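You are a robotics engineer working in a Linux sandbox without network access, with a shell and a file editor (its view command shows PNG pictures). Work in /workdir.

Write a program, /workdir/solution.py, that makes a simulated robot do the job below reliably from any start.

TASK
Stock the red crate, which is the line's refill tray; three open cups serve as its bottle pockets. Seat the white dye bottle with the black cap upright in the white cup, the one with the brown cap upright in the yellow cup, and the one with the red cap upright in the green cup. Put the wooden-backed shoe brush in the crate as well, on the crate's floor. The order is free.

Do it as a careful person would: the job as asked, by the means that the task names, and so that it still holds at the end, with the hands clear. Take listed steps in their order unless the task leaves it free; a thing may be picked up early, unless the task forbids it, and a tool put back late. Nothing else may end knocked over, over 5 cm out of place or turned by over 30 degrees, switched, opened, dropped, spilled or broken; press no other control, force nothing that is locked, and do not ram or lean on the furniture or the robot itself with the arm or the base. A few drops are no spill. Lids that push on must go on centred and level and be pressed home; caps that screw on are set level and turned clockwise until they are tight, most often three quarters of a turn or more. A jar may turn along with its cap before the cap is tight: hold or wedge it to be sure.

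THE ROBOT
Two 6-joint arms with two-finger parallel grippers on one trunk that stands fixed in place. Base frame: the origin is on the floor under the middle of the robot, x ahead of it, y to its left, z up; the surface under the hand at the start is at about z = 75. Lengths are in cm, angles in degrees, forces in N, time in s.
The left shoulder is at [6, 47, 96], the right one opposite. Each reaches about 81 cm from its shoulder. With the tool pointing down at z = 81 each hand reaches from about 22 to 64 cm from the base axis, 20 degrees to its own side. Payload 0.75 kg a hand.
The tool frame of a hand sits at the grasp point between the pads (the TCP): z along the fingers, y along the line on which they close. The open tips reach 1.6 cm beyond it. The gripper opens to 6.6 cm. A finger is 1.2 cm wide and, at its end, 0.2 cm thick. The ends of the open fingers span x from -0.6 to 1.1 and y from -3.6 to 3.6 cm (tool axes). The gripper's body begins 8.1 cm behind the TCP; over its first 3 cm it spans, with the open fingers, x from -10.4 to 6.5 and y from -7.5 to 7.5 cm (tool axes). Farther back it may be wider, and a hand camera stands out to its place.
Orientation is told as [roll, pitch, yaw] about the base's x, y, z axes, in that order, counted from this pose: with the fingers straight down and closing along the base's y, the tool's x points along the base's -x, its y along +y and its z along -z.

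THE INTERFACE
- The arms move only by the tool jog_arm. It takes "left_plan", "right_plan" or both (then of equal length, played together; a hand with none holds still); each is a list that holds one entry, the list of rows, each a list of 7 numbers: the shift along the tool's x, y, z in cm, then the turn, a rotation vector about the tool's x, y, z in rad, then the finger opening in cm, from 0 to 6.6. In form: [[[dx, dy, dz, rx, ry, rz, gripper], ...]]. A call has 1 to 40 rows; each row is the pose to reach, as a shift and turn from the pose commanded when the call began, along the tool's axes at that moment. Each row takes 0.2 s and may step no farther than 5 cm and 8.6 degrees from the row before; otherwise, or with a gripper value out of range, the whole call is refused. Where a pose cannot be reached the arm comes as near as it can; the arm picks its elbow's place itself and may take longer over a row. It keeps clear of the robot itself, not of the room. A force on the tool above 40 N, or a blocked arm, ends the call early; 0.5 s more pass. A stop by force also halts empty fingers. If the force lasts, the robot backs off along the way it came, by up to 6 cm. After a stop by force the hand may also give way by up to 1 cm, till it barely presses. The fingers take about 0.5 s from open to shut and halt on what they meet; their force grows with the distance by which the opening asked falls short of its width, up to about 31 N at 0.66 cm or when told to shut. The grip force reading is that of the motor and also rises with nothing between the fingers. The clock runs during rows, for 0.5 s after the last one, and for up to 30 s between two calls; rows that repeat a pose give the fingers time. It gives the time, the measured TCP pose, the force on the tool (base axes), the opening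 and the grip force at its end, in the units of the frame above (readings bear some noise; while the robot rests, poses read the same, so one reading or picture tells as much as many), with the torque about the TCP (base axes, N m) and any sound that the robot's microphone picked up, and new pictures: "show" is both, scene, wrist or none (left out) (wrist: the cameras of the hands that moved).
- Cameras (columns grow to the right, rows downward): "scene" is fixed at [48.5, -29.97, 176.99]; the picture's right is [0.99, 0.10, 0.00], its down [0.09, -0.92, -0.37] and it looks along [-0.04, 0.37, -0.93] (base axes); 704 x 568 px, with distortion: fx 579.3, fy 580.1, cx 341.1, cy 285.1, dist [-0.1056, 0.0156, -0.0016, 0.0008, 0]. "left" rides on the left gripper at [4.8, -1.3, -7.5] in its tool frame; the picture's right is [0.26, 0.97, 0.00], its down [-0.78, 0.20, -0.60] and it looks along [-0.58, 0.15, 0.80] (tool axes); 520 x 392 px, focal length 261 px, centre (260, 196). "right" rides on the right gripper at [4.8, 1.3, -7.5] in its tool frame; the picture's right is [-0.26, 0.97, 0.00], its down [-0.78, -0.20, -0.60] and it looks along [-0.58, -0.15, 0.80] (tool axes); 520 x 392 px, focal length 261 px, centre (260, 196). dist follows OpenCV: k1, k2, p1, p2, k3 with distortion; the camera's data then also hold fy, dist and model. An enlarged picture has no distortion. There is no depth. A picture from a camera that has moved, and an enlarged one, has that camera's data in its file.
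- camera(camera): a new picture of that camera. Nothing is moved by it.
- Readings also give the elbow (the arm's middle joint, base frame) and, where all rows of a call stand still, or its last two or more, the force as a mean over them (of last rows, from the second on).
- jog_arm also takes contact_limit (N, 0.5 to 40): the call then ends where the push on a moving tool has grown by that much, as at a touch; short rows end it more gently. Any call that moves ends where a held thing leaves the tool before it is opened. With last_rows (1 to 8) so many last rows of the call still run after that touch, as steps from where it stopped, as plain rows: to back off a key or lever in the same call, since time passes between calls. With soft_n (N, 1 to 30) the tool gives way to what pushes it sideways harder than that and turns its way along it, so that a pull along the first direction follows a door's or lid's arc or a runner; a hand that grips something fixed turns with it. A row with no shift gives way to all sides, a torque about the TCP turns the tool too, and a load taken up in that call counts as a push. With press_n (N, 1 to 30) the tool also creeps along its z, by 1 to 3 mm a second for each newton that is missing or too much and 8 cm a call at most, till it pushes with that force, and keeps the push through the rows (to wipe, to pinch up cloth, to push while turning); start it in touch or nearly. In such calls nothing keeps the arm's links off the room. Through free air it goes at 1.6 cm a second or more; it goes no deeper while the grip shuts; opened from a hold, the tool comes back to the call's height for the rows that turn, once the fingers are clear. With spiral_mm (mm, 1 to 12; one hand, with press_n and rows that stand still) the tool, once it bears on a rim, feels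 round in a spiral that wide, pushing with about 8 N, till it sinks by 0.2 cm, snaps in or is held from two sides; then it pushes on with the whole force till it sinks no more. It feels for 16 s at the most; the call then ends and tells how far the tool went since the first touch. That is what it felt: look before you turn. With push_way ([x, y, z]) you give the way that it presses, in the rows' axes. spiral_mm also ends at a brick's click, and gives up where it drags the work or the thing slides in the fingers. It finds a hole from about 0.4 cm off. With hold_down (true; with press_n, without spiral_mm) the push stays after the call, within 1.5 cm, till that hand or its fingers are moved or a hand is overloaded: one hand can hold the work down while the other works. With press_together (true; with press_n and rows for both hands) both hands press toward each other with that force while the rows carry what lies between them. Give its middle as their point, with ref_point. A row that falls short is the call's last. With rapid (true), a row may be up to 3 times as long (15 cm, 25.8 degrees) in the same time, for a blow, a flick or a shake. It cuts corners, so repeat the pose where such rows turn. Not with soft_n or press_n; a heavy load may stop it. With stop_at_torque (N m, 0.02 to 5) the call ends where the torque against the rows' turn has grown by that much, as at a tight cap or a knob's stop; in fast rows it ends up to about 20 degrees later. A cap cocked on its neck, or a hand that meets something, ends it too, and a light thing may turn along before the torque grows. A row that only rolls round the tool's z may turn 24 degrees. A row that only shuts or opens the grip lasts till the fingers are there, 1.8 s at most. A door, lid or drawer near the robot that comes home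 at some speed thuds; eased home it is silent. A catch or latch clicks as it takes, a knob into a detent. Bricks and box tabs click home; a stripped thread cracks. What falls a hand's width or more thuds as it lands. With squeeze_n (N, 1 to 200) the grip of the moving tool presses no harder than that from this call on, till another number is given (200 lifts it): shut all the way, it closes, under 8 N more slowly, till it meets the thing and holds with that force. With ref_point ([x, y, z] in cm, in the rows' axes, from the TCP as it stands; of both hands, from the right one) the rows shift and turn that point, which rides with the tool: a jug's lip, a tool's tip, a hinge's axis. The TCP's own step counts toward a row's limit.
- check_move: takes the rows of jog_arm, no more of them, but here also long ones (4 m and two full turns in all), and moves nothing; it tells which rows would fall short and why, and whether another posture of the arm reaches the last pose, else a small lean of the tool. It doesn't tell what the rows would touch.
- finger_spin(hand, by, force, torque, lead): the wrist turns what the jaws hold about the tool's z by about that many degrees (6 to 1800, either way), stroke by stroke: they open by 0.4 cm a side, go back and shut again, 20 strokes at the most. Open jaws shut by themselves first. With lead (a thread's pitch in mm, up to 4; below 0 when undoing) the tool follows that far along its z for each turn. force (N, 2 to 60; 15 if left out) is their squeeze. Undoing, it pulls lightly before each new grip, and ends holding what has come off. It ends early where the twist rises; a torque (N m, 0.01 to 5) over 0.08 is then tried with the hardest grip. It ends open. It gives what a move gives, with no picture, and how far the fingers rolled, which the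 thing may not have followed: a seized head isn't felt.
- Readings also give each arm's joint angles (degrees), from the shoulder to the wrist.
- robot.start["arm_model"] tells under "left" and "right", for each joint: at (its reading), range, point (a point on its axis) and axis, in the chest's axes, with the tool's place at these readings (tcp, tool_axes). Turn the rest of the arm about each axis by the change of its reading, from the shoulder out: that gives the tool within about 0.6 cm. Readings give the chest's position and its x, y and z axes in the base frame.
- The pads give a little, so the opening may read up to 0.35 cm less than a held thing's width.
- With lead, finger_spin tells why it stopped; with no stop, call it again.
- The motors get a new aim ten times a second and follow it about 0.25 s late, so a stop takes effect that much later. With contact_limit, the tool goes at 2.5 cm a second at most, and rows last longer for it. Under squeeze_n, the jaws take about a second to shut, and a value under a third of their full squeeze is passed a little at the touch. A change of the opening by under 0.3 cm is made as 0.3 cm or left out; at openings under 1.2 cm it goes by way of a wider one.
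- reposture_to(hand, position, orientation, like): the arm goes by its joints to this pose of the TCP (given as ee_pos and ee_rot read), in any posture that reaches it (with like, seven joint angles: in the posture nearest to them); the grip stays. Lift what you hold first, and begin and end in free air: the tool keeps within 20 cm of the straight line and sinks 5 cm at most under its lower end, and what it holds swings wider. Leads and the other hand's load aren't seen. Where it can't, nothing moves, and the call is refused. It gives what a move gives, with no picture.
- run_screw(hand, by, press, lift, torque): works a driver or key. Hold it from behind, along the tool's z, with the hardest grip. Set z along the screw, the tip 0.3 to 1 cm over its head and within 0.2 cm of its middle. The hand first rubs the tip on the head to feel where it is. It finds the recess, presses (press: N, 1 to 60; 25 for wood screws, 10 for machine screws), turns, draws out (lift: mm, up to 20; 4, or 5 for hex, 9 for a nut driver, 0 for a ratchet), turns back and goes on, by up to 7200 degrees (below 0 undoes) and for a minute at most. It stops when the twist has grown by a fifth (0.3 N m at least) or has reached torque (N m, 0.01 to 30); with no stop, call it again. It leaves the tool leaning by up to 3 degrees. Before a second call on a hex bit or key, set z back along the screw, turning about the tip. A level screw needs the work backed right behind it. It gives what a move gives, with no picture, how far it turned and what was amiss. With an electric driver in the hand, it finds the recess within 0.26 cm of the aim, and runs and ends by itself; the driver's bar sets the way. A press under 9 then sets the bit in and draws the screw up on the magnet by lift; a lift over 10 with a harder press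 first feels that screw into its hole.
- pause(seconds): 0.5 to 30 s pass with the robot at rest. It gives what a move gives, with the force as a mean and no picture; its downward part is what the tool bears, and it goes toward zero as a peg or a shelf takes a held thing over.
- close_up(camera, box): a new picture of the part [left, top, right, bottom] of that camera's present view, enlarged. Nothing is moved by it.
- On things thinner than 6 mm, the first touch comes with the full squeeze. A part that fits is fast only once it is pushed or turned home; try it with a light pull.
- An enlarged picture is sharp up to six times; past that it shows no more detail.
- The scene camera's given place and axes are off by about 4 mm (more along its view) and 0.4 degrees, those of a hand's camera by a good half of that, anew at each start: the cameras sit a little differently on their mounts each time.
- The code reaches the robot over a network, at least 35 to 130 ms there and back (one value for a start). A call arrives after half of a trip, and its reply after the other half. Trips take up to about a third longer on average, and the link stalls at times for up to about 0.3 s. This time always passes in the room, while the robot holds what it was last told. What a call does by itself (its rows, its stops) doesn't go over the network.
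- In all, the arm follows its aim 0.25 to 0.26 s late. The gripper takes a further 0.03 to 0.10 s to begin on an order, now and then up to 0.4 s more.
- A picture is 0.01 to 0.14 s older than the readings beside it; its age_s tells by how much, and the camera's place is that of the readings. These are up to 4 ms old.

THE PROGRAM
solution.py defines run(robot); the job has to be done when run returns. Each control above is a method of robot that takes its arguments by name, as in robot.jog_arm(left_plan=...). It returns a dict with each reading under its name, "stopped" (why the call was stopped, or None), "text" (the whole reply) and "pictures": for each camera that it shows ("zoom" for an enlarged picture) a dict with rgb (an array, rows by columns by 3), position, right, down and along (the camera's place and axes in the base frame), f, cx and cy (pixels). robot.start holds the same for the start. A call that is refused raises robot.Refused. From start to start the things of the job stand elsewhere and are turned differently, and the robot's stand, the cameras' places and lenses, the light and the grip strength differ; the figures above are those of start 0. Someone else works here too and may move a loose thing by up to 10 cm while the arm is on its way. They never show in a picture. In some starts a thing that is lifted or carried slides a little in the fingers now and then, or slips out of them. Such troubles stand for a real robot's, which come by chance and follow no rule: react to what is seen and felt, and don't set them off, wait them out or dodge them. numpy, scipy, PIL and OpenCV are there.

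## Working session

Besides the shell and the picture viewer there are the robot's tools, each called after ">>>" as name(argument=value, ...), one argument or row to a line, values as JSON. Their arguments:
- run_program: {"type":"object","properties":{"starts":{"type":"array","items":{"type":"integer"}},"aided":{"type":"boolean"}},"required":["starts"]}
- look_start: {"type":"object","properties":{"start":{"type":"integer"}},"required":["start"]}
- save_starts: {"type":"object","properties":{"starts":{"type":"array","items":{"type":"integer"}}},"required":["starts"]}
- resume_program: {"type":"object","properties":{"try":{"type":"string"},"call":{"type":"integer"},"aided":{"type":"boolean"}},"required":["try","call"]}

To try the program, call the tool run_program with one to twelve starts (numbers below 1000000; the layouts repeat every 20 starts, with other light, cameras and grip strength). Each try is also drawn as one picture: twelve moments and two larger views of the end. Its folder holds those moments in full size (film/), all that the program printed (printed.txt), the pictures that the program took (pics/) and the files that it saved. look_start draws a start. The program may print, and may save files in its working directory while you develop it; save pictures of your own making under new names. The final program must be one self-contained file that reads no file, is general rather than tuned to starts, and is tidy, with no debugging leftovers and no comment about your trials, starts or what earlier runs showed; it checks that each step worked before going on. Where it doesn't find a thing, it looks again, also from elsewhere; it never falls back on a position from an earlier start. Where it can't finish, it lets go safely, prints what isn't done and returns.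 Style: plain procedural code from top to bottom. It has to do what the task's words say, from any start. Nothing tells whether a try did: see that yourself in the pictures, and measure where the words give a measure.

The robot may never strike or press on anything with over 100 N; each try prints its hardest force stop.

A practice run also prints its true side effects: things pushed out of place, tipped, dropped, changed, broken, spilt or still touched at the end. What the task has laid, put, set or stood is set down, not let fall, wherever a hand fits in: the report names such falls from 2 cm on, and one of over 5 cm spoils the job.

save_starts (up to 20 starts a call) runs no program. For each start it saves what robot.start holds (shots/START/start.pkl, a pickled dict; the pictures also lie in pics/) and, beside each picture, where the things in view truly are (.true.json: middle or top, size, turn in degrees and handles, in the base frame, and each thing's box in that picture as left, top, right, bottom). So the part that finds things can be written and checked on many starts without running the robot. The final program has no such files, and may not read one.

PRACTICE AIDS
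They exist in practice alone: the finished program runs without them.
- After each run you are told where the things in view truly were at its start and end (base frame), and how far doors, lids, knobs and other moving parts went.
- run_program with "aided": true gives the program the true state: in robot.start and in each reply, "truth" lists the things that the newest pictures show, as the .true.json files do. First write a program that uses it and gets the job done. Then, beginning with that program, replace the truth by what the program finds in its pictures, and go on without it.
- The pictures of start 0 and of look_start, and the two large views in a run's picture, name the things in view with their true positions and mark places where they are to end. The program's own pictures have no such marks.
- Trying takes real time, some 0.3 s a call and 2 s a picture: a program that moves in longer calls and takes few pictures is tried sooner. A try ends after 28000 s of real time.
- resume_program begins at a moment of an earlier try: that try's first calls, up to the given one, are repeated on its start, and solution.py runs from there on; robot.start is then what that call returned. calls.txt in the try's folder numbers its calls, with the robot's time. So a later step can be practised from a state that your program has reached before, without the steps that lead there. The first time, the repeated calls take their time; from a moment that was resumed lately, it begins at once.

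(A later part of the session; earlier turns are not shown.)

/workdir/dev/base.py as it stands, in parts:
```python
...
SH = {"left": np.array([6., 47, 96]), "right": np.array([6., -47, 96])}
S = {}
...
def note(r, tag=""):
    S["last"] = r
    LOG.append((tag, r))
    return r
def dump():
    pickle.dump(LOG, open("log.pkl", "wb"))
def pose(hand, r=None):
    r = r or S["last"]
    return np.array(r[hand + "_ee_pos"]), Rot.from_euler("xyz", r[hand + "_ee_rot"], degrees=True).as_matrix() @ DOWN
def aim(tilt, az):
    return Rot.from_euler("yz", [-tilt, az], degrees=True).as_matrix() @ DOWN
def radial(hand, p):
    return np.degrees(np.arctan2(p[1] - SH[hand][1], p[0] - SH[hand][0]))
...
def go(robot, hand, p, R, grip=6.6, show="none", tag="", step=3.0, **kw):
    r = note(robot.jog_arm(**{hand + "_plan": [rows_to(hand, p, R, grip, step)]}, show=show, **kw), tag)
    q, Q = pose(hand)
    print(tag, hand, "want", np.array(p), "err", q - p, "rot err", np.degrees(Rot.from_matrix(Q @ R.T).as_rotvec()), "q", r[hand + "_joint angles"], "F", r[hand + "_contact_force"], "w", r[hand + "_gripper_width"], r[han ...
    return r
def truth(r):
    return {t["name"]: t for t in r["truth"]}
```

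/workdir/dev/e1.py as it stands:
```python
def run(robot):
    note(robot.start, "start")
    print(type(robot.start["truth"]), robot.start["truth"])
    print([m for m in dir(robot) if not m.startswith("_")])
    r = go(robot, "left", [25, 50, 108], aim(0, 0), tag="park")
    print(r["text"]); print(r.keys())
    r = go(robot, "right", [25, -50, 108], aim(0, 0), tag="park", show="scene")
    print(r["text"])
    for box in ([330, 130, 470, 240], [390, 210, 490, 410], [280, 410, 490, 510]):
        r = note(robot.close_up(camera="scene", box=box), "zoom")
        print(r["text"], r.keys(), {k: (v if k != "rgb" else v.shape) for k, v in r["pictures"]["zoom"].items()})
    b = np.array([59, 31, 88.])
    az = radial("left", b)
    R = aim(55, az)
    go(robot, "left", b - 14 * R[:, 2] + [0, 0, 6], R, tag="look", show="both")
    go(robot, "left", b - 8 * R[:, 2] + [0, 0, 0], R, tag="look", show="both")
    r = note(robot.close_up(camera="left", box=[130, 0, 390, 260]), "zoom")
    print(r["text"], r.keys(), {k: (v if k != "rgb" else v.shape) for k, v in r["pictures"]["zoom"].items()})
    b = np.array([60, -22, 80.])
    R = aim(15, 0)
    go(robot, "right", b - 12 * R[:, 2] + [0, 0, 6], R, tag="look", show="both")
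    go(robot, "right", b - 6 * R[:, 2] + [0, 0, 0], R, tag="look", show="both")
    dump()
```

```bash
cd /workdir; python3 - <<'EOF'
s=open('dev/base.py').read()
s=s.replace('''    S["last"] = r
''','''    if "left_ee_pos" in r: S["last"] = r
''')
open('dev/base.py','w').write(s)
s=open('dev/e1.py').read()
s=s.replace('''    print(type(robot.start["truth"]), robot.start["truth"])\n''','').replace('''        print(r["text"], r.keys(), {k: (v if k != "rgb" else v.shape) for k, v in r["pictures"]["zoom"].items()})\n''','').replace('''    print(r["text"])\n''','')
open('dev/e1.py','w').write(s)
EOF
cat dev/base.py dev/e1.py > solution.py; ls -R runs/002_start0; head -c 6000 runs/002_start0/printed.txt | tail -c 3500
```

```text
runs/002_start0:
calls.txt
film
film.png
pics
printed.txt
solution.py

runs/002_start0/film:
00_0s.png
01_0s.png
02_0s.png
03_7s.png
04_7s.png
05_7s.png
06_7s.png
07_7s.png
08_7s.png
09_7s.png
10_7s.png
11_7s.png

runs/002_start0/pics:
000_left.json
000_left.png
000_right.json
000_right.png
000_scene.json
000_scene.png
002_scene.json
002_scene.png
003_zoom.json
003_zoom.png
004_zoom.json
004_zoom.png
005_zoom.json
005_zoom.png

chest axes: [[1.0, 0.0, 0.0], [0.0, 1.0, 0.0], [0.0, 0.0, 1.0]]
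dict_keys(['stopped', 'text', 'clock', 'left_ee_pos', 'left_ee_rot', 'left_contact_force', 'left_wrist_torque', 'left_gripper_width', 'left_grip_force', 'left_joint angles', 'left_elbow', 'right_ee_pos', 'right_ee_rot', 'right_contact_force', 'right_wrist_torque', 'right_gripper_width', 'right_grip_force', 'right_joint angles', 'right_elbow', "left joints allow a turn about the tool's z of", 'chest position', 'chest axes', 'truth', 'pictures'])
park right want [ 25 -50 108] err [ 0.16 -0.21 -0.12] rot err [ 0.7  0.4 -0.1] q [-10.1, -30.8, 0.0, 115.0, 0.6, 96.3, -10.0] F [10.9, 0.0, 5.4] w 6.61 0.0 None
clock: 6.8
left_ee_pos: [25.03, 50.08, 107.8]
left_ee_rot: [-0.9, 0.4, 0.0]
left_contact_force: [6.5, 0.1, 5.9]
left_wrist_torque: [0.04, 0.33, 0.01]
left_gripper_width: 6.61
left_grip_force: 0.0
left_joint angles: [-9.9, -31.0, 0.0, 115.3, 0.8, 96.3, -9.9]
left_elbow: [-4.19, 45.2, 124.8]
right_ee_pos: [25.16, -50.21, 107.88]
right_ee_rot: [0.7, 0.4, -0.1]
right_contact_force: [10.9, 0.0, 5.4]
right_wrist_torque: [-0.11, -0.11, -0.06]
right_gripper_width: 6.61
right_grip_force: 0.0
right_joint angles: [-10.1, -30.8, 0.0, 115.0, 0.6, 96.3, -10.0]
right_elbow: [-4.1, -45.19, 124.79]
right joints allow a turn about the tool's z of: [180.0, -160.0]
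chest position: [-0.01, 0.0, 96.01]
chest axes: [[1.0, 0.0, 0.0], [0.0, 1.0, 0.0], [0.0, 0.0, 1.0]]
4.97 times; it has an f, cx and cy of its own dict_keys(['stopped', 'text', '4.97 times; it has an f, cx and cy of its own', 'truth', 'pictures']) {'position': array([ 48.5 , -29.97, 176.99]), 'right': array([0.99, 0.1 , 0.  ]), 'down': array([ 0.09, -0.92, -0.37]), 'along': array([-0.04,  0.37, -0.93]), 'f': 2881.9, 'cx': 55.5, 'cy': 786.4, 'age_s': 0.103, 'rgb': (570, 704, 3)}
2.82 times; it has an f, cx and cy of its own dict_keys(['stopped', 'text', '2.82 times; it has an f, cx and cy of its own', 'truth', 'pictures']) {'position': array([ 48.5 , -29.97, 176.99]), 'right': array([0.99, 0.1 , 0.  ]), 'down': array([ 0.09, -0.92, -0.37]), 'along': array([-0.04,  0.37, -0.93]), 'f': 1634.0, 'cx': 70.4, 'cy': 212.9, 'age_s': 0.096, 'rgb': (570, 704, 3)}
3.28 times; it has an f, cx and cy of its own dict_keys(['stopped', 'text', '3.28 times; it has an f, cx and cy of its own', 'truth', 'pictures']) {'position': array([ 48.5 , -29.97, 176.99]), 'right': array([0.99, 0.1 , 0.  ]), 'down': array([ 0.09, -0.92, -0.37]), 'along': array([-0.04,  0.37, -0.93]), 'f': 1899.3, 'cx': 204.2, 'cy': -298.7, 'age_s': 0.052, 'rgb': (570, 704, 3)}
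Traceback (most recent call last):
  File "solution.py", line 47, in run
    go(robot, "left", b - 14 * R[:, 2] + [0, 0, 6], R, tag="look", show="both")
    ~~^^^^^^^^^^^^^^^^^^^^^^^^^^^^^^^^^^^^^^^^^^^^^^^^^^^^^^^^^^^^^^^^^^^^^^^^^
  File "solution.py", line 27, in go
    r = note(robot.jog_arm(**{hand + "_plan": [rows_to(hand, p, R, grip, step)]}, show=show, **kw), tag)
                                               ~~~~~~~^^^^^^^^^^^^^^^^^^^^^^^^
  File "solution.py", line 22, in rows_to
    p0, R0 = pose(hand)
             ~~~~^^^^^^
  File "solution.py", line 16, in pose
    return np.array(r[hand + "_ee_pos"]), Rot.from_euler("xyz", r[hand + "_ee_rot"], degrees=True).as_matrix() @ DOWN
     
```

>>> run_program(
  starts=[0],
  aided=true,
)

```text
start 0: the program ran to its end; ended at 17 s after 10 calls; force stops 0; side effects: none; picture: runs/003_start0/film.png
truly, at the start (base frame, cm): black dye bottle middle [46.0, 31.0, 82.4], turned -90.0 degrees; mix cup top [60.0, 16.0, 75.8], turned -90.0 degrees; brown dye bottle middle [59.0, 31.0, 82.4], turned -90.0 degrees; mixed cup top [60.0, 5.0, 75.8], turned -90.0 degrees; red dye bottle middle [43.0, -21.0, 82.4], turned -90.0 degrees; dirty cup top [60.0, -6.0, 75.8], turned -90.0 degrees; shoe brush middle [60.0, -22.0, 76.9], turned 0.0 degrees; reject crate middle [54.0, 5.0, 80.0], turned -90.0 degrees; red dye bottle cap middle [43.0, -21.0, 89.2], turned -90.0 degrees; black dye bottle cap middle [46.0, 31.0, 89.2], turned -90.0 degrees; used glue cup middle [60.0, -6.0, 79.4], turned -90.0 degrees; batch cup middle [60.0, 5.0, 79.9], turned -90.0 degrees; brown dye bottle cap middle [59.0, 31.0, 89.2], turned -90.0 degrees
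truly, at the end (base frame, cm): black dye bottle middle [46.0, 31.0, 82.4], turned -90.0 degrees; mix cup top [60.0, 16.0, 75.8], turned -90.0 degrees; brown dye bottle middle [59.0, 31.0, 82.4], turned -90.0 degrees; mixed cup top [60.0, 5.0, 75.8], turned -90.0 degrees; red dye bottle middle [43.0, -21.0, 82.4], turned -90.0 degrees; dirty cup top [60.0, -6.0, 75.8], turned -90.0 degrees; shoe brush middle [60.0, -22.0, 76.9], turned 0.0 degrees; reject crate middle [54.0, 5.0, 80.0], turned -90.0 degrees; brown dye bottle cap middle [59.0, 31.0, 89.2], turned -90.0 degrees; black dye bottle cap middle [46.0, 31.0, 89.2], turned -90.0 degrees; used glue cup middle [60.0, -6.0, 79.4], turned -90.0 degrees; mixing cup middle [60.0, 16.0, 79.9], turned -90.0 degrees; batch cup middle [60.0, 5.0, 79.9], turned -90.0 degrees; outsole middle [50.4, -47.0, 77.3], turned -90.0 degrees; outsole middle [50.4, -48.0, 78.6], turned -86.0 degrees; outsole middle [62.4, -50.0, 77.3], turned -82.0 degrees
-0.8  0.4 -0.1] q [-9.9, -31.0, 0.0, 115.2, 0.7, 96.4, -9.9] F [7.6, -0.2, 7.5] w 6.61 0.1 None
clock: 3.4
left_ee_pos: [25.06, 50.08, 107.85]
left_ee_rot: [-0.8, 0.4, -0.1]
left_contact_force: [7.6, -0.2, 7.5]
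left_wrist_torque: [0.02, 0.47, 0.03]
left_gripper_width: 6.61
left_grip_force: 0.1
left_joint angles: [-9.9, -31.0, 0.0, 115.2, 0.7, 96.4, -9.9]
left_elbow: [-4.19, 45.2, 124.8]
right_ee_pos: [32.5, -14.04, 103.6]
right_ee_rot: [-0.5, 0.4, 0.0]
right_contact_force: [3.6, 5.5, 4.3]
right_wrist_torque: [-0.22, 0.2, -0.01]
right_gripper_width: 6.61
right_grip_force: 0.1
right_joint angles: [51.2, 12.9, 0.0, 77.7, 0.0, 90.0, 51.1]
right_elbow: [13.81, -37.2, 123.89]
left joints allow a turn about the tool's z of: [160.0, -180.0]
chest position: [-0.01, 0.0, 96.01]
chest axes: [[1.0, 0.0, 0.0], [0.0, 1.0, 0.0], [0.0, 0.0, 1.0]]
dict_keys(['stopped', 'text', 'clock', 'left_ee_pos', 'left_ee_rot', 'left_contact_force', 'left_wrist_torque', 'left_gripper_width', 'left_grip_force', 'left_joint angles', 'left_elbow', 'right_ee_pos', 'right_ee_rot', 'right_contact_force', 'right_wrist_torque', 'right_gripper_width', 'right_grip_force', 'right_joint angles', 'right_elbow', "left joints allow a turn about the tool's z of", 'chest position', 'chest axes', 'truth', 'pictures'])
park right want [ 25 -50 108] err [ 0.17 -0.25 -0.11] rot err [0.7 0.3 0.1] q [-10.3, -30.8, 0.0, 115.0, 0.7, 96.3, -10.4] F [10.7, 0.0, 6.9] w 6.61 0.0 None
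look left want [ 48.02  34.31 102.03] err [0.02 0.08 0.68] rot err [ 0.26 -0.71  0.26] q [17.0, -10.9, 0.0, 125.7, -4.1, 9.6, 3.9] F [1.3, 0.6, 8.1] w 6.61 0.0 None
look left want [52.73 32.89 92.59] err [-0.4  -0.01 -0.64] rot err [ 0.15  1.1  -0.35] q [16.8, 9.4, 0.0, 124.8, -2.3, -8.1, 2.2] F [-12.9, 3.0, 3.3] w 6.61 0.1 None
1.51 times; it has an f, cx and cy of its own dict_keys(['stopped', 'text', '1.51 times; it has an f, cx and cy of its own', 'truth', 'pictures']) {'position': array([43.49, 34.27, 92.48]), 'right': array([ 0.14,  0.97, -0.21]), 'down': array([0.04, 0.21, 0.98]), 'along': array([ 0.99, -0.15, -0.01]), 'f': 393.5, 'cx': 260.0, 'cy': 295.5, 'age_s': 0.017, 'rgb': (392, 520, 3)}
look right want [ 56.89 -22.    97.59] err [ 0.1  -0.07  0.22] rot err [-0.19  0.2  -0.25] q [28.6, 35.5, 0.0, 54.2, -7.4, 77.4, 29.5] F [-21.0, -12.6, -6.4] w 6.61 0.2 None
look right want [ 58.45 -22.    85.8 ] err [0.13 0.4  0.34] rot err [-0.09 -0.5   0.47] q [28.3, 43.1, 0.0, 63.3, -8.4, 60.2, 31.1] F [2.6, 1.2, 5.2] w 6.61 0.1 None
```

```bash
cd /workdir; ls runs/003_start0 runs/003_start0/pics; cat > dev/mont.py <<'EOF'
import sys,cv2,numpy as np
def mont(ims,cols,out,w=None):
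    ims=[cv2.imread(i) if isinstance(i,str) else i for i in ims]
    if w: ims=[cv2.resize(i,(w,int(i.shape[0]*w/i.shape[1])),interpolation=cv2.INTER_AREA if w<i.shape[1] else cv2.INTER_CUBIC) for i in ims]
    H=max(i.shape[0] for i in ims);W=max(i.shape[1] for i in ims)
    rows=(len(ims)+cols-1)//cols
    M=np.zeros((rows*H,cols*W,3),np.uint8)
    for k,i in enumerate(ims): M[k//cols*H:k//cols*H+i.shape[0],k%cols*W:k%cols*W+i.shape[1]]=i
    cv2.imwrite(out,M)
if __name__=='__main__':
    mont(sys.argv[4:],int(sys.argv[2]),sys.argv[1],int(sys.argv[3]) or None)
EOF
P=runs/003_start0/pics; python3 dev/mont.py my/a.png 2 0 $P/002_scene.png $P/003_zoom.png $P/004_zoom.png $P/005_zoom.png; python3 dev/mont.py my/b.png 3 0 $P/006_left.png $P/007_left.png $P/008_zoom.png $P/009_right.png $P/010_right.png; cat runs/003_start0/calls.txt
```

```text
runs/003_start0:
calls.txt
film
film.png
log.pkl
pics
printed.txt
solution.py

runs/003_start0/pics:
000_left.json
000_left.png
000_right.json
000_right.png
000_scene.json
000_scene.png
002_scene.json
002_scene.png
003_zoom.json
003_zoom.png
004_zoom.json
004_zoom.png
005_zoom.json
005_zoom.png
006_left.json
006_left.png
006_scene.json
006_scene.png
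007_left.json
007_left.png
007_scene.json
007_scene.png
008_zoom.json
008_zoom.png
009_right.json
009_right.png
009_scene.json
009_scene.png
010_right.json
010_right.png
010_scene.json
010_scene.png
1 3.4 s jog_arm
2 6.8 s jog_arm
3 6.8 s close_up
4 6.9 s close_up
5 7.0 s close_up
6 9.8 s jog_arm
7 11.5 s jog_arm
8 11.6 s close_up
9 15.4 s jog_arm
10 17.1 s jog_arm
```

View /workdir/my/a.png

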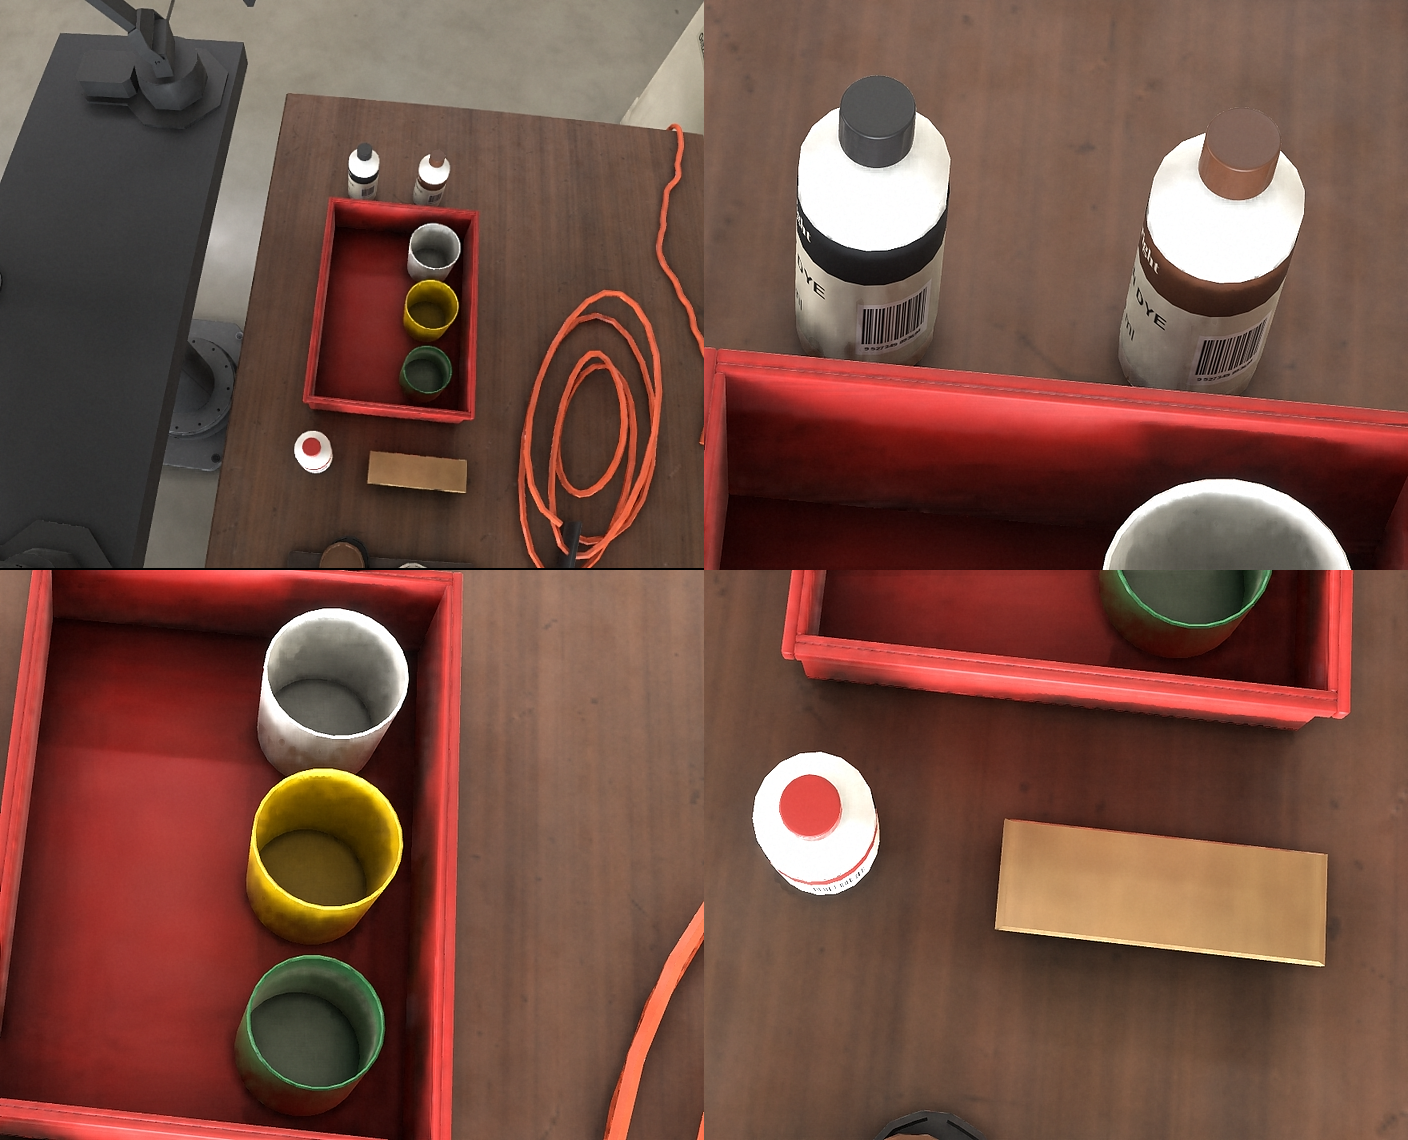

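View /workdir/my/b.png

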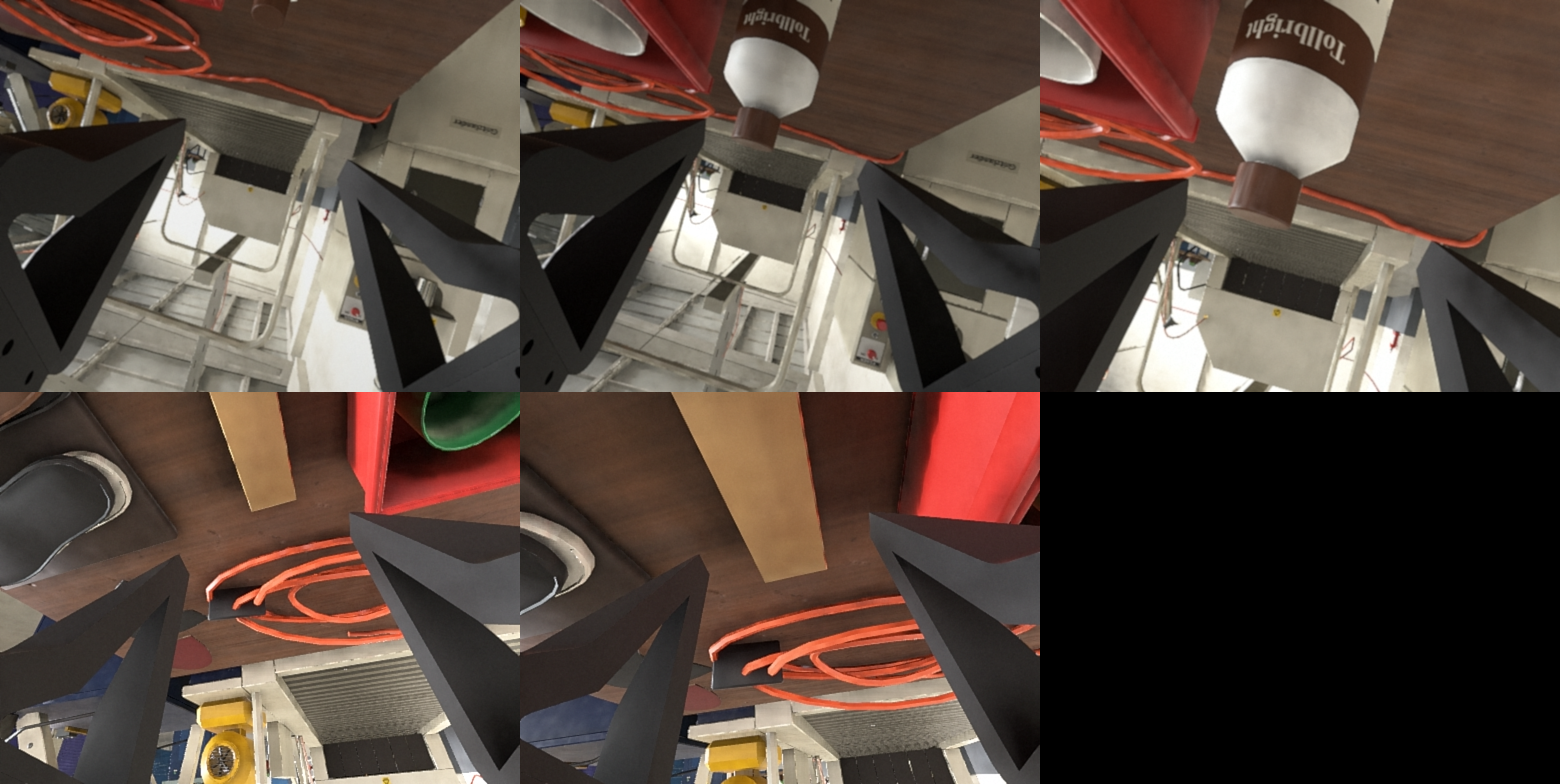

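View /workdir/runs/003_start0/film.png

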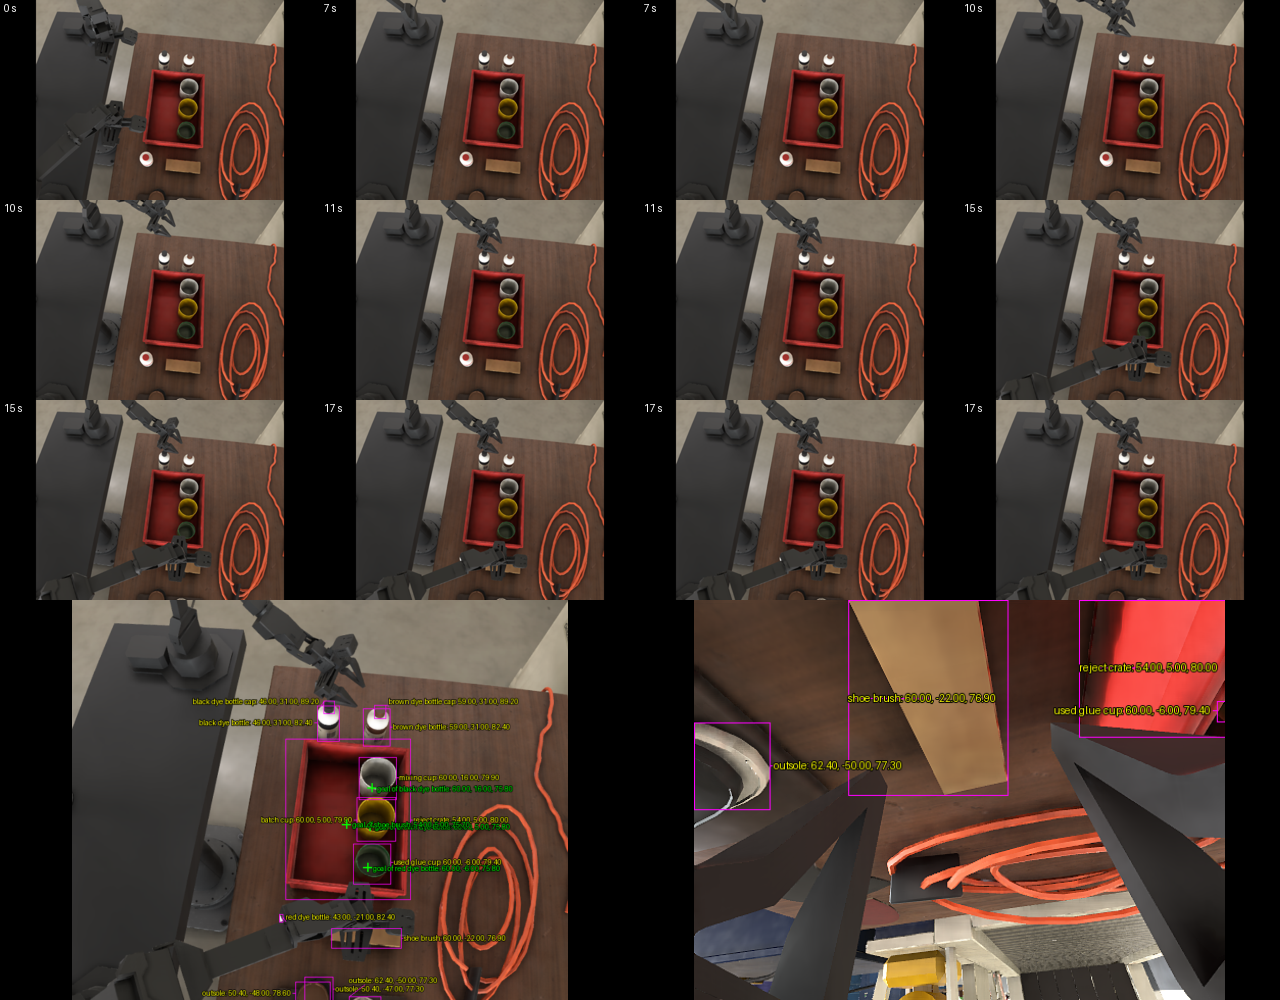

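```bash
cd /workdir; cat > dev/boxfit.py <<'EOF'
import json,pickle,numpy as np,cv2
from scipy.optimize import least_squares
from scipy.spatial.transform import Rotation as Rot
np.set_printoptions(precision=2,suppress=True,linewidth=200)
DOWN = np.diag([-1.0, 1.0, -1.0])
def corners(t):
    s=np.array(t['size'])/2
    c=np.array([[i,j,k] for i in(-1,1) for j in(-1,1) for k in(-1,1)])*s
    return Rot.from_euler('z',t['yaw'],degrees=True).apply(c)+t['centre']
def proj(p,P,dR=None,dp=0):
    R=np.array([p['right'],p['down'],p['along']])
    if dR is not None: R=R@Rot.from_rotvec(dR).as_matrix().T
    q=(P-p['position']-dp)@R.T
    x=q[:,:2]/q[:,2:]
    if 'dist' in p:
        k1,k2,p1,p2,k3=p['dist'];r2=(x**2).sum(1)[:,None]
        x=x*(1+k1*r2+k2*r2**2)+np.c_[2*p1*x[:,0]*x[:,1]+p2*(r2[:,0]+2*x[:,0]**2),p1*(r2[:,0]+2*x[:,1]**2)+2*p2*x[:,0]*x[:,1]]
    return x*[p['f'],p.get('fy',p['f'])]+[p['cx'],p['cy']],q[:,2]
def fit(p,things):
    H,W=p['rgb'].shape[:2]
    def res(x):
        r=[]
        for t in things:
            if 'box' not in t or t.get('tilt',0)>1: continue
            u,z=proj(p,corners(t),x[:3],x[3:])
            b=np.array(t['box'],float);m=np.r_[u.min(0),u.max(0)]
            ok=np.array([b[0]>1,b[1]>1,b[2]<W-2,b[3]<H-2])
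            r+=list((m-b)[ok])
        return np.r_[r,x[3:]/2]
    s=least_squares(res,np.zeros(6),loss='soft_l1')
    return s.x,s.fun[:-3]
if __name__=='__main__':
  for i in range(20):
    s=pickle.load(open(f'shots/{i}/start.pkl','rb'))
    for c in ['scene','left','right']:
        th=json.load(open(f'shots/{i}/pics/000_{c}.true.json'))['things']
        x,r=fit(s['pictures'][c],th)
        print(i,c,np.degrees(x[:3]),x[3:],len(r),np.median(np.abs(r)).round(2),np.abs(r).max().round(1))
        if i==0: print(r)
EOF
python3 dev/boxfit.py
```

```text
0 scene [-2.02  1.17  0.29] [1.61 3.34 1.35] 40 1.29 13.7
[ -0.54 -13.73   2.01   4.85   0.29 -12.     2.29   3.47  -2.67  -2.97   3.63   0.43  -0.07  -0.24   0.04  -2.46   4.78   3.71  -3.74  -2.25  -0.36   1.23   0.61   2.04  -0.9   -0.7    0.65   1.61
  -0.88  -1.36   0.56   0.81  -3.72  -1.46  -0.35   4.46  -0.68  -0.83   0.47   0.64]
0 left [-1.37  3.44  2.29] [ 0.3  -0.25  1.74] 31 3.99 63.9
[ -7.73  -3.19   8.07  16.12  -5.91  -1.95   5.37  18.03  -2.19   1.32  30.82 -18.62 -63.9    3.51   3.92   4.09   1.31  -8.48  -0.82  -6.62  -2.79   0.38   0.13  -3.99  -5.01   2.72   5.18  -4.36
  -1.34   0.48   1.03]
0 right [-1.18  0.17 -0.27] [-1.25  0.96  1.93] 19 2.07 20.7
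[-8.12  0.55  6.57 20.66  0.12 -2.07  0.21  0.94  2.79 -0.23 -2.41 -0.12 -1.6   4.78 -0.01 -3.26 -0.16 -5.11  4.86]
1 scene [-4.71  1.98  0.37] [4.64 9.78 5.38] 44 2.82 10.1
1 left [-3.54  3.48  5.37] [ 0.29 -1.81  1.55] 38 6.81 59.5
1 right [ 0.67  6.1  -2.08] [1.23 2.28 4.94] 23 3.57 32.8
2 scene [-5.45 -1.69  1.84] [-3.4  13.4   4.08] 52 5.46 52.5
2 left [6.8  4.44 1.65] [ 2.62 -3.3   2.9 ] 29 4.07 46.2
2 right [-4.07  3.37  1.1 ] [1.41 2.16 3.66] 31 6.71 78.3
3 scene [-7.08 -2.2   1.3 ] [-3.35 13.09  3.75] 44 5.09 14.3
3 left [ 6.01 -0.86 -0.12] [ 1.   -1.81  1.03] 26 3.51 24.0
3 right [-4.68  4.81 -2.82] [1.6  3.51 3.76] 25 3.97 78.7
4 scene [-4.19  3.38 -0.24] [5.6  6.97 5.12] 44 3.2 18.3
4 left [-2.77  0.67 -1.94] [-0.48 -1.56  2.26] 26 4.05 43.4
4 right [-2.66  6.28 -3.83] [2.59 2.75 3.79] 25 5.86 92.2
5 scene [0.47 2.11 0.36] [ 4.44 -0.88  1.94] 44 6.21 17.9
5 left [2.46 8.39 0.23] [ 2.28 -0.89  3.15] 27 5.6 70.6
5 right [-1.22 -0.08  1.12] [-0.08  3.37  3.1 ] 26 5.34 66.7
6 scene [0.6  2.03 0.17] [ 3.45 -1.17  2.18] 44 6.1 10.4
6 left [4.   1.45 5.66] [-0.09 -3.32  1.85] 31 4.55 51.0
6 right [-0.92 -0.14  0.14] [-0.49  3.54  1.88] 26 2.82 74.4
7 scene [-2.48  1.64 -0.48] [2.6  4.01 3.  ] 44 1.51 10.7
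7 left [-2.66  4.32  4.49] [ 0.24 -1.67  3.87] 27 4.24 18.7
7 right [-4.81 12.06  0.77] [9.88 4.94 6.08] 27 4.13 61.7
8 scene [-7.86 -0.11  1.21] [ 0.7  19.19  8.24] 44 4.47 12.4
8 left [2.05 4.57 7.17] [ 1.81 -1.88  2.5 ] 29 7.3 93.4
8 right [ 1.28  9.25 -1.51] [3.01 1.87 3.67] 25 4.86 84.7
9 scene [-5.59 -0.7   1.19] [-0.18 13.49  4.98] 52 5.67 32.2
9 left [4.59 6.93 2.19] [ 3.3  -2.88  4.44] 29 4.63 47.1
9 right [-3.21  6.76 -1.68] [3.2  1.57 3.82] 31 5.42 67.4
10 scene [-1.12 -1.39  0.49] [-3.55  2.91  2.06] 44 4.25 8.7
10 left [-1.    3.01 -0.61] [ 0.44 -1.92  4.68] 33 5.44 54.0
10 right [-5.1  -0.28 -3.58] [0.94 4.7  2.05] 25 3.6 72.3
11 scene [-2.84  1.21 -0.72] [2.13 4.75 2.5 ] 44 2.56 11.0
11 left [ 0.01  7.76 -3.61] [ 3.37 -1.03  4.38] 31 3.46 32.2
11 right [-4.76  4.75 -4.4 ] [1.63 3.06 2.74] 21 3.65 89.5
12 scene [-5.21  2.74 -0.19] [4.96 9.21 4.18] 44 4.74 10.6
12 left [ 0.78  1.08 -1.14] [ 0.66 -1.86  3.64] 30 4.03 49.8
12 right [-4.16  3.24 -2.83] [1.7  3.79 2.96] 25 5.34 84.2
13 scene [-7.2   1.67  0.88] [ 3.18 12.23  5.87] 44 4.21 13.0
13 left [4.59 3.21 3.18] [ 2.13 -2.3   1.82] 34 5.08 82.2
13 right [1.69 5.03 0.67] [ 0.62 -0.75  2.45] 19 1.95 16.2
14 scene [-1.88  1.   -0.13] [2.32 3.05 1.19] 44 1.63 10.3
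14 left [ 2.39  3.26 -0.67] [3.34 0.05 2.31] 35 4.04 54.1
14 right [-2.37  3.57 -1.22] [-0.48  3.14  3.32] 26 4.2 59.8
15 scene [-5.54  0.78  0.49] [ 2.43 11.43  6.02] 44 3.73 11.9
15 left [3.2  7.37 0.63] [ 3.13 -3.38  5.15] 30 3.87 61.6
15 right [-1.1   1.56 -2.07] [-0.01  2.69  3.45] 26 4.6 63.6
16 scene [-6.35 -2.07  1.13] [-3.49 11.79  3.89] 44 6.16 15.9
16 left [1.89 6.69 0.53] [ 3.74 -0.43  2.58] 27 5.37 34.4
16 right [-5.94  3.22  0.68] [0.12 1.47 2.78] 26 4.79 48.8
17 scene [-0.63  0.81  0.  ] [1.37 0.43 1.1 ] 44 0.85 12.1
17 left [6.55 1.2  1.32] [ 0.19 -4.52  0.66] 33 3.68 71.9
17 right [2.2  8.29 0.25] [3.56 2.46 6.07] 23 3.22 13.5
18 scene [-0.64 -1.87  0.42] [-4.8   1.08  2.01] 44 3.36 8.9
18 left [-0.13  1.05 -1.4 ] [ 1.1  -0.41  2.11] 29 6.0 73.7
18 right [-4.89  4.7   0.42] [1.78 4.4  2.89] 23 3.07 15.3
19 scene [-3.17  3.47  0.12] [5.58 5.07 3.2 ] 44 3.52 11.1
19 left [-0.49  6.66  0.92] [ 1.8  -1.47  3.58] 23 4.52 15.2
19 right [ 0.39  5.17 -1.94] [0.09 2.51 2.92] 27 3.44 46.4
```

```bash
cd /workdir; cat >> dev/base.py <<'EOF'
L1, L2, L3 = 30.58, 30.0, 20.0
def ik(hand, p, R):
    w = np.array(p) - L3 * R[:, 2] - SH[hand]
    az = np.arctan2(w[1], w[0]); r = np.hypot(w[0], w[1]); d = np.linalg.norm(w)
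    if d > L1 + L2 - 0.05: return None, d
    phi = np.arctan2(r, w[2])
    up = phi - np.arccos((L1**2 + d * d - L2**2) / (2 * L1 * d)); fo = phi + np.arccos((L2**2 + d * d - L1**2) / (2 * L2 * d))
    M = Rot.from_euler("ZY", [az, fo]).as_matrix().T @ R
    a, b, c = Rot.from_matrix(M).as_euler("ZYZ", degrees=True, ) if abs(M[2, 2]) < 0.99999 else (0, 0, 0)
    if abs(a) > 90: a, b, c = (a + 360) % 360 - 180, -b, (c + 360) % 360 - 180
    s = -1 if hand == "left" else 1
    q2 = np.degrees(up) - 11.3
    return np.array([s * np.degrees(az), q2, 0, np.degrees(fo) - q2, s * a, b, s * c]), d
def grip(robot, hand, w, show="none", **kw):
    r = note(robot.jog_arm(**{hand + "_plan": [[[0, 0, 0, 0, 0, 0, w]] * 2]}, show=show, **kw), "grip")
    print("grip", r[hand + "_gripper_width"], r[hand + "_grip_force"], r["stopped"], r[hand + "_contact_force"])
    return r
EOF
cat > dev/e2.py <<'EOF'
def rep(r, hand, name):
    T = truth(r); p, R = pose(hand)
    for n in (name, name + " cap"):
        if n in T:
            t = T[n]
            print("   ", n, t["centre"], "tilt", t["tilt"], "yaw", t["yaw"], "rel", np.array(t["centre"]) - p, {k: v for k, v in t.items() if k not in ("name", "centre", "tilt", "yaw", "box", "size")})
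def run(robot):
    note(robot.start, "start")
    go(robot, "left", [25, 50, 108], aim(0, 0), tag="park")
    r = go(robot, "right", [25, -50, 108], aim(0, 0), tag="park", show="scene")
    T = truth(r)
    for hand, name, cup in (("left", "brown dye bottle", "mixed cup"), ("left", "black dye bottle", "mix cup"), ("right", "red dye bottle", "dirty cup")):
        b = np.array(T[name + " cap"]["centre"]); c = np.array(T[cup]["top"]) + [0, 0, 14.2]
        for th in range(15, 80, 5):
            if ik(hand, c + [0, 0, 12], aim(th, radial(hand, c)))[1] < 58: break
        print(name, "theta", th)
        Rb = aim(th, radial(hand, b)); Rc = aim(th, radial(hand, c))
        go(robot, hand, b - 7 * Rb[:, 2] + [0, 0, 10], Rb, tag="over")
        r = go(robot, hand, b - 7 * Rb[:, 2], Rb, tag="pre", show="both")
        b2 = np.array(truth(r)[name + " cap"]["centre"])
        if np.linalg.norm(b2 - b) > 0.3: print("MOVED", b, b2)
        b = b2
        go(robot, hand, b, Rb, tag="at", step=1.5)
        r = go(robot, hand, b, Rb, tag="at", show="both"); rep(r, hand, name)
        r = grip(robot, hand, 0, show="both"); rep(r, hand, name)
        r = go(robot, hand, b + [0, 0, 13], Rb, 0, tag="lift", show="both", step=2); rep(r, hand, name)
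        r = go(robot, hand, c + [0, 0, 12], Rc, 0, tag="carry", show="both", step=2); rep(r, hand, name)
        TT = truth(r)
        cap = np.array(TT[name + " cap"]["centre"]); mid = np.array(TT[name]["centre"]); foot = mid + (mid - cap) * 7.4 / 6.8
        print("   foot", foot, "cup", c)
        p, R = pose(hand)
        p[:2] += c[:2] - foot[:2]
        r = go(robot, hand, p, Rc, 0, tag="align", show="both"); rep(r, hand, name)
        p[2] = c[2] + 5
        r = go(robot, hand, p, Rc, 0, tag="in", show="both", step=1.5); rep(r, hand, name)
        p[:2] = c[:2]; p[2] = c[2] - 1
        r = go(robot, hand, p, Rc, 0, tag="down", show="both", step=0.7, contact_limit=8); rep(r, hand, name)
        r = grip(robot, hand, 6.6, show="both"); rep(r, hand, name)
        p, R = pose(hand)
        go(robot, hand, p - 4 * R[:, 2] + [0, 0, 4], R, tag="back")
        go(robot, hand, p - 8 * R[:, 2] + [0, 0, 10], R, tag="back")
    dump()
EOF
cat dev/base.py dev/e2.py > solution.py; python3 -c "
exec(open('dev/base.py').read())
print(ik('left',[25.93, 13.0, 110.99],Rot.from_euler('xyz',[.5,.4,0],degrees=True).as_matrix()@DOWN))
print(ik('right',[58.58,-21.6,86.14],aim(15,0)))
"
```

```text
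(array([ 59.58,   8.34,   0.  ,  69.76,   0.09, 102.54,  59.59]), np.float64(52.86682225052153))
(array([28.18, 43.33,  0.  , 62.62, -8.03, 61.  , 31.28]), np.float64(54.605188750264105))
```

>>> run_program(
  starts=[0],
  aided=true,
)

```text
start 0: the program ran to its end; ended at 83 s after 41 calls; force stops 0; side effects: none; picture: runs/004_start0/film.png
truly, at the start (base frame, cm): black dye bottle middle [46.0, 31.0, 82.4], turned -90.0 degrees; mix cup top [60.0, 16.0, 75.8], turned -90.0 degrees; brown dye bottle middle [59.0, 31.0, 82.4], turned -90.0 degrees; mixed cup top [60.0, 5.0, 75.8], turned -90.0 degrees; red dye bottle middle [43.0, -21.0, 82.4], turned -90.0 degrees; dirty cup top [60.0, -6.0, 75.8], turned -90.0 degrees; shoe brush middle [60.0, -22.0, 76.9], turned 0.0 degrees; reject crate middle [54.0, 5.0, 80.0], turned -90.0 degrees; red dye bottle cap middle [43.0, -21.0, 89.2], turned -90.0 degrees; black dye bottle cap middle [46.0, 31.0, 89.2], turned -90.0 degrees; used glue cup middle [60.0, -6.0, 79.4], turned -90.0 degrees; batch cup middle [60.0, 5.0, 79.9], turned -90.0 degrees; brown dye bottle cap middle [59.0, 31.0, 89.2], turned -90.0 degrees
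truly, at the end (base frame, cm): black dye bottle middle [60.4, 16.0, 83.2], turned -97.0 degrees; brown dye bottle middle [60.2, 4.9, 83.2], turned -111.0 degrees; red dye bottle middle [60.0, -5.4, 83.2], turned -88.0 degrees; shoe brush middle [60.0, -22.0, 76.9], turned 0.0 degrees; reject crate middle [54.0, 5.0, 80.0], turned -90.0 degrees; red dye bottle cap middle [60.0, -5.4, 89.9], turned -88.0 degrees; black dye bottle cap middle [60.4, 16.0, 89.9], turned -97.0 degrees; brown dye bottle cap middle [60.2, 4.9, 89.9], turned -111.0 degrees; used glue cup middle [60.0, -6.0, 79.4], turned -90.0 degrees; mixing cup middle [60.0, 16.0, 79.9], turned -90.0 degrees; batch cup middle [60.0, 5.0, 79.9], turned -90.0 degrees; tied hose coil middle [89.6, -12.1, 79.4], turned -102.0 degrees
1] {'foot_top_z': [85.4, 100.5]}
    red dye bottle cap [42.7, -20.8, 99.7] tilt 3 yaw -90.0 rel [-0.36  0.15 -0.11] {'foot_top_z': [98.7, 100.8]}
carry right want [ 60.  -6. 102.] err [ 0.14 -0.19  2.45] rot err [ 0.75 -1.44 -0.29] q [37.1, 38.7, 0.0, 46.6, -0.4, 48.2, 0.2] F [-15.1, -12.3, -6.5] w 2.61 30.7 None
    red dye bottle [60.1, -6.0, 97.6] tilt 3 yaw -89.0 rel [-0.04  0.19 -6.85] {'foot_top_z': [90.0, 105.1]}
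    red dye bottle cap [59.7, -6.0, 104.3] tilt 3 yaw -89.0 rel [-0.44  0.19 -0.15] {'foot_top_z': [103.3, 105.3]}
   foot [60.54 -6.   90.31] cup [60. -6. 90.]
align right want [ 59.6   -6.19 104.45] err [ 0.01  0.04 -0.4 ] rot err [-0.17 -0.01  0.25] q [37.3, 38.7, 0.0, 46.5, 0.1, 49.9, -0.4] F [-21.3, -16.1, -12.1] w 2.61 31.0 None
    red dye bottle [59.4, -6.1, 97.1] tilt 2 yaw -88.0 rel [-0.21  0.05 -6.95] {'foot_top_z': [89.6, 104.7]}
    red dye bottle cap [59.2, -5.9, 103.9] tilt 2 yaw -88.0 rel [-0.41  0.25 -0.15] {'foot_top_z': [102.9, 104.9]}
in right want [59.6  -6.19 95.  ] err [0.03 0.04 1.01] rot err [ 0.36 -0.48 -0.11] q [37.4, 39.4, 0.0, 61.0, -0.4, 34.1, 0.5] F [2.4, 0.7, 3.4] w 2.61 30.7 None
    red dye bottle [59.4, -5.9, 89.1] tilt 2 yaw -89.0 rel [-0.23  0.25 -6.91] {'foot_top_z': [81.6, 96.7]}
    red dye bottle cap [59.2, -5.9, 95.9] tilt 2 yaw -89.0 rel [-0.43  0.25 -0.11] {'foot_top_z': [94.9, 96.9]}
down right want [60. -6. 89.] err [0.22 0.45 1.12] rot err [ 1.14 -1.15  0.31] q [37.3, 44.4, 0.0, 63.8, 0.6, 25.2, -0.5] F [-5.6, -3.9, -0.7] w 2.61 31.0 stopped in row 12 (right hand): the force on the tool changed by as much as was asked; the commanded pose now lies on the row's line, as far along as the tool got
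    red dye bottle [59.9, -5.3, 83.2] tilt 1 yaw -88.0 rel [-0.32  0.25 -6.92] {'foot_top_z': [75.7, 90.7]}
    red dye bottle cap [59.8, -5.2, 90.0] tilt 1 yaw -88.0 rel [-0.42  0.35 -0.12] {'foot_top_z': [89.0, 91.0]}
grip 6.61 0.1 None [-4.8, -3.5, -0.8]
    red dye bottle [60.0, -5.4, 83.2] tilt 0 yaw -88.0 rel [-0.23  0.15 -6.93] {'foot_top_z': [75.8, 90.6]}
    red dye bottle cap [60.0, -5.4, 89.9] tilt 0 yaw -88.0 rel [-0.23  0.15 -0.23] {'foot_top_z': [89.0, 90.9]}
back right want [57.93 -7.33 96.88] err [ 0.05  0.14 -1.65] rot err [-0.61  0.92 -0.03] q [37.4, 35.5, 0.0, 69.5, 0.4, 29.6, -0.3] F [20.2, 13.5, -3.5] w 6.61 0.1 None
back right want [ 55.63  -9.11 105.63] err [-0.22 -0.09 -0.28] rot err [-0.36  0.48  0.1 ] q [37.3, 24.6, 0.0, 68.5, 0.5, 41.1, -0.4] F [3.9, 3.8, -6.2] w 6.61 0.0 None
```

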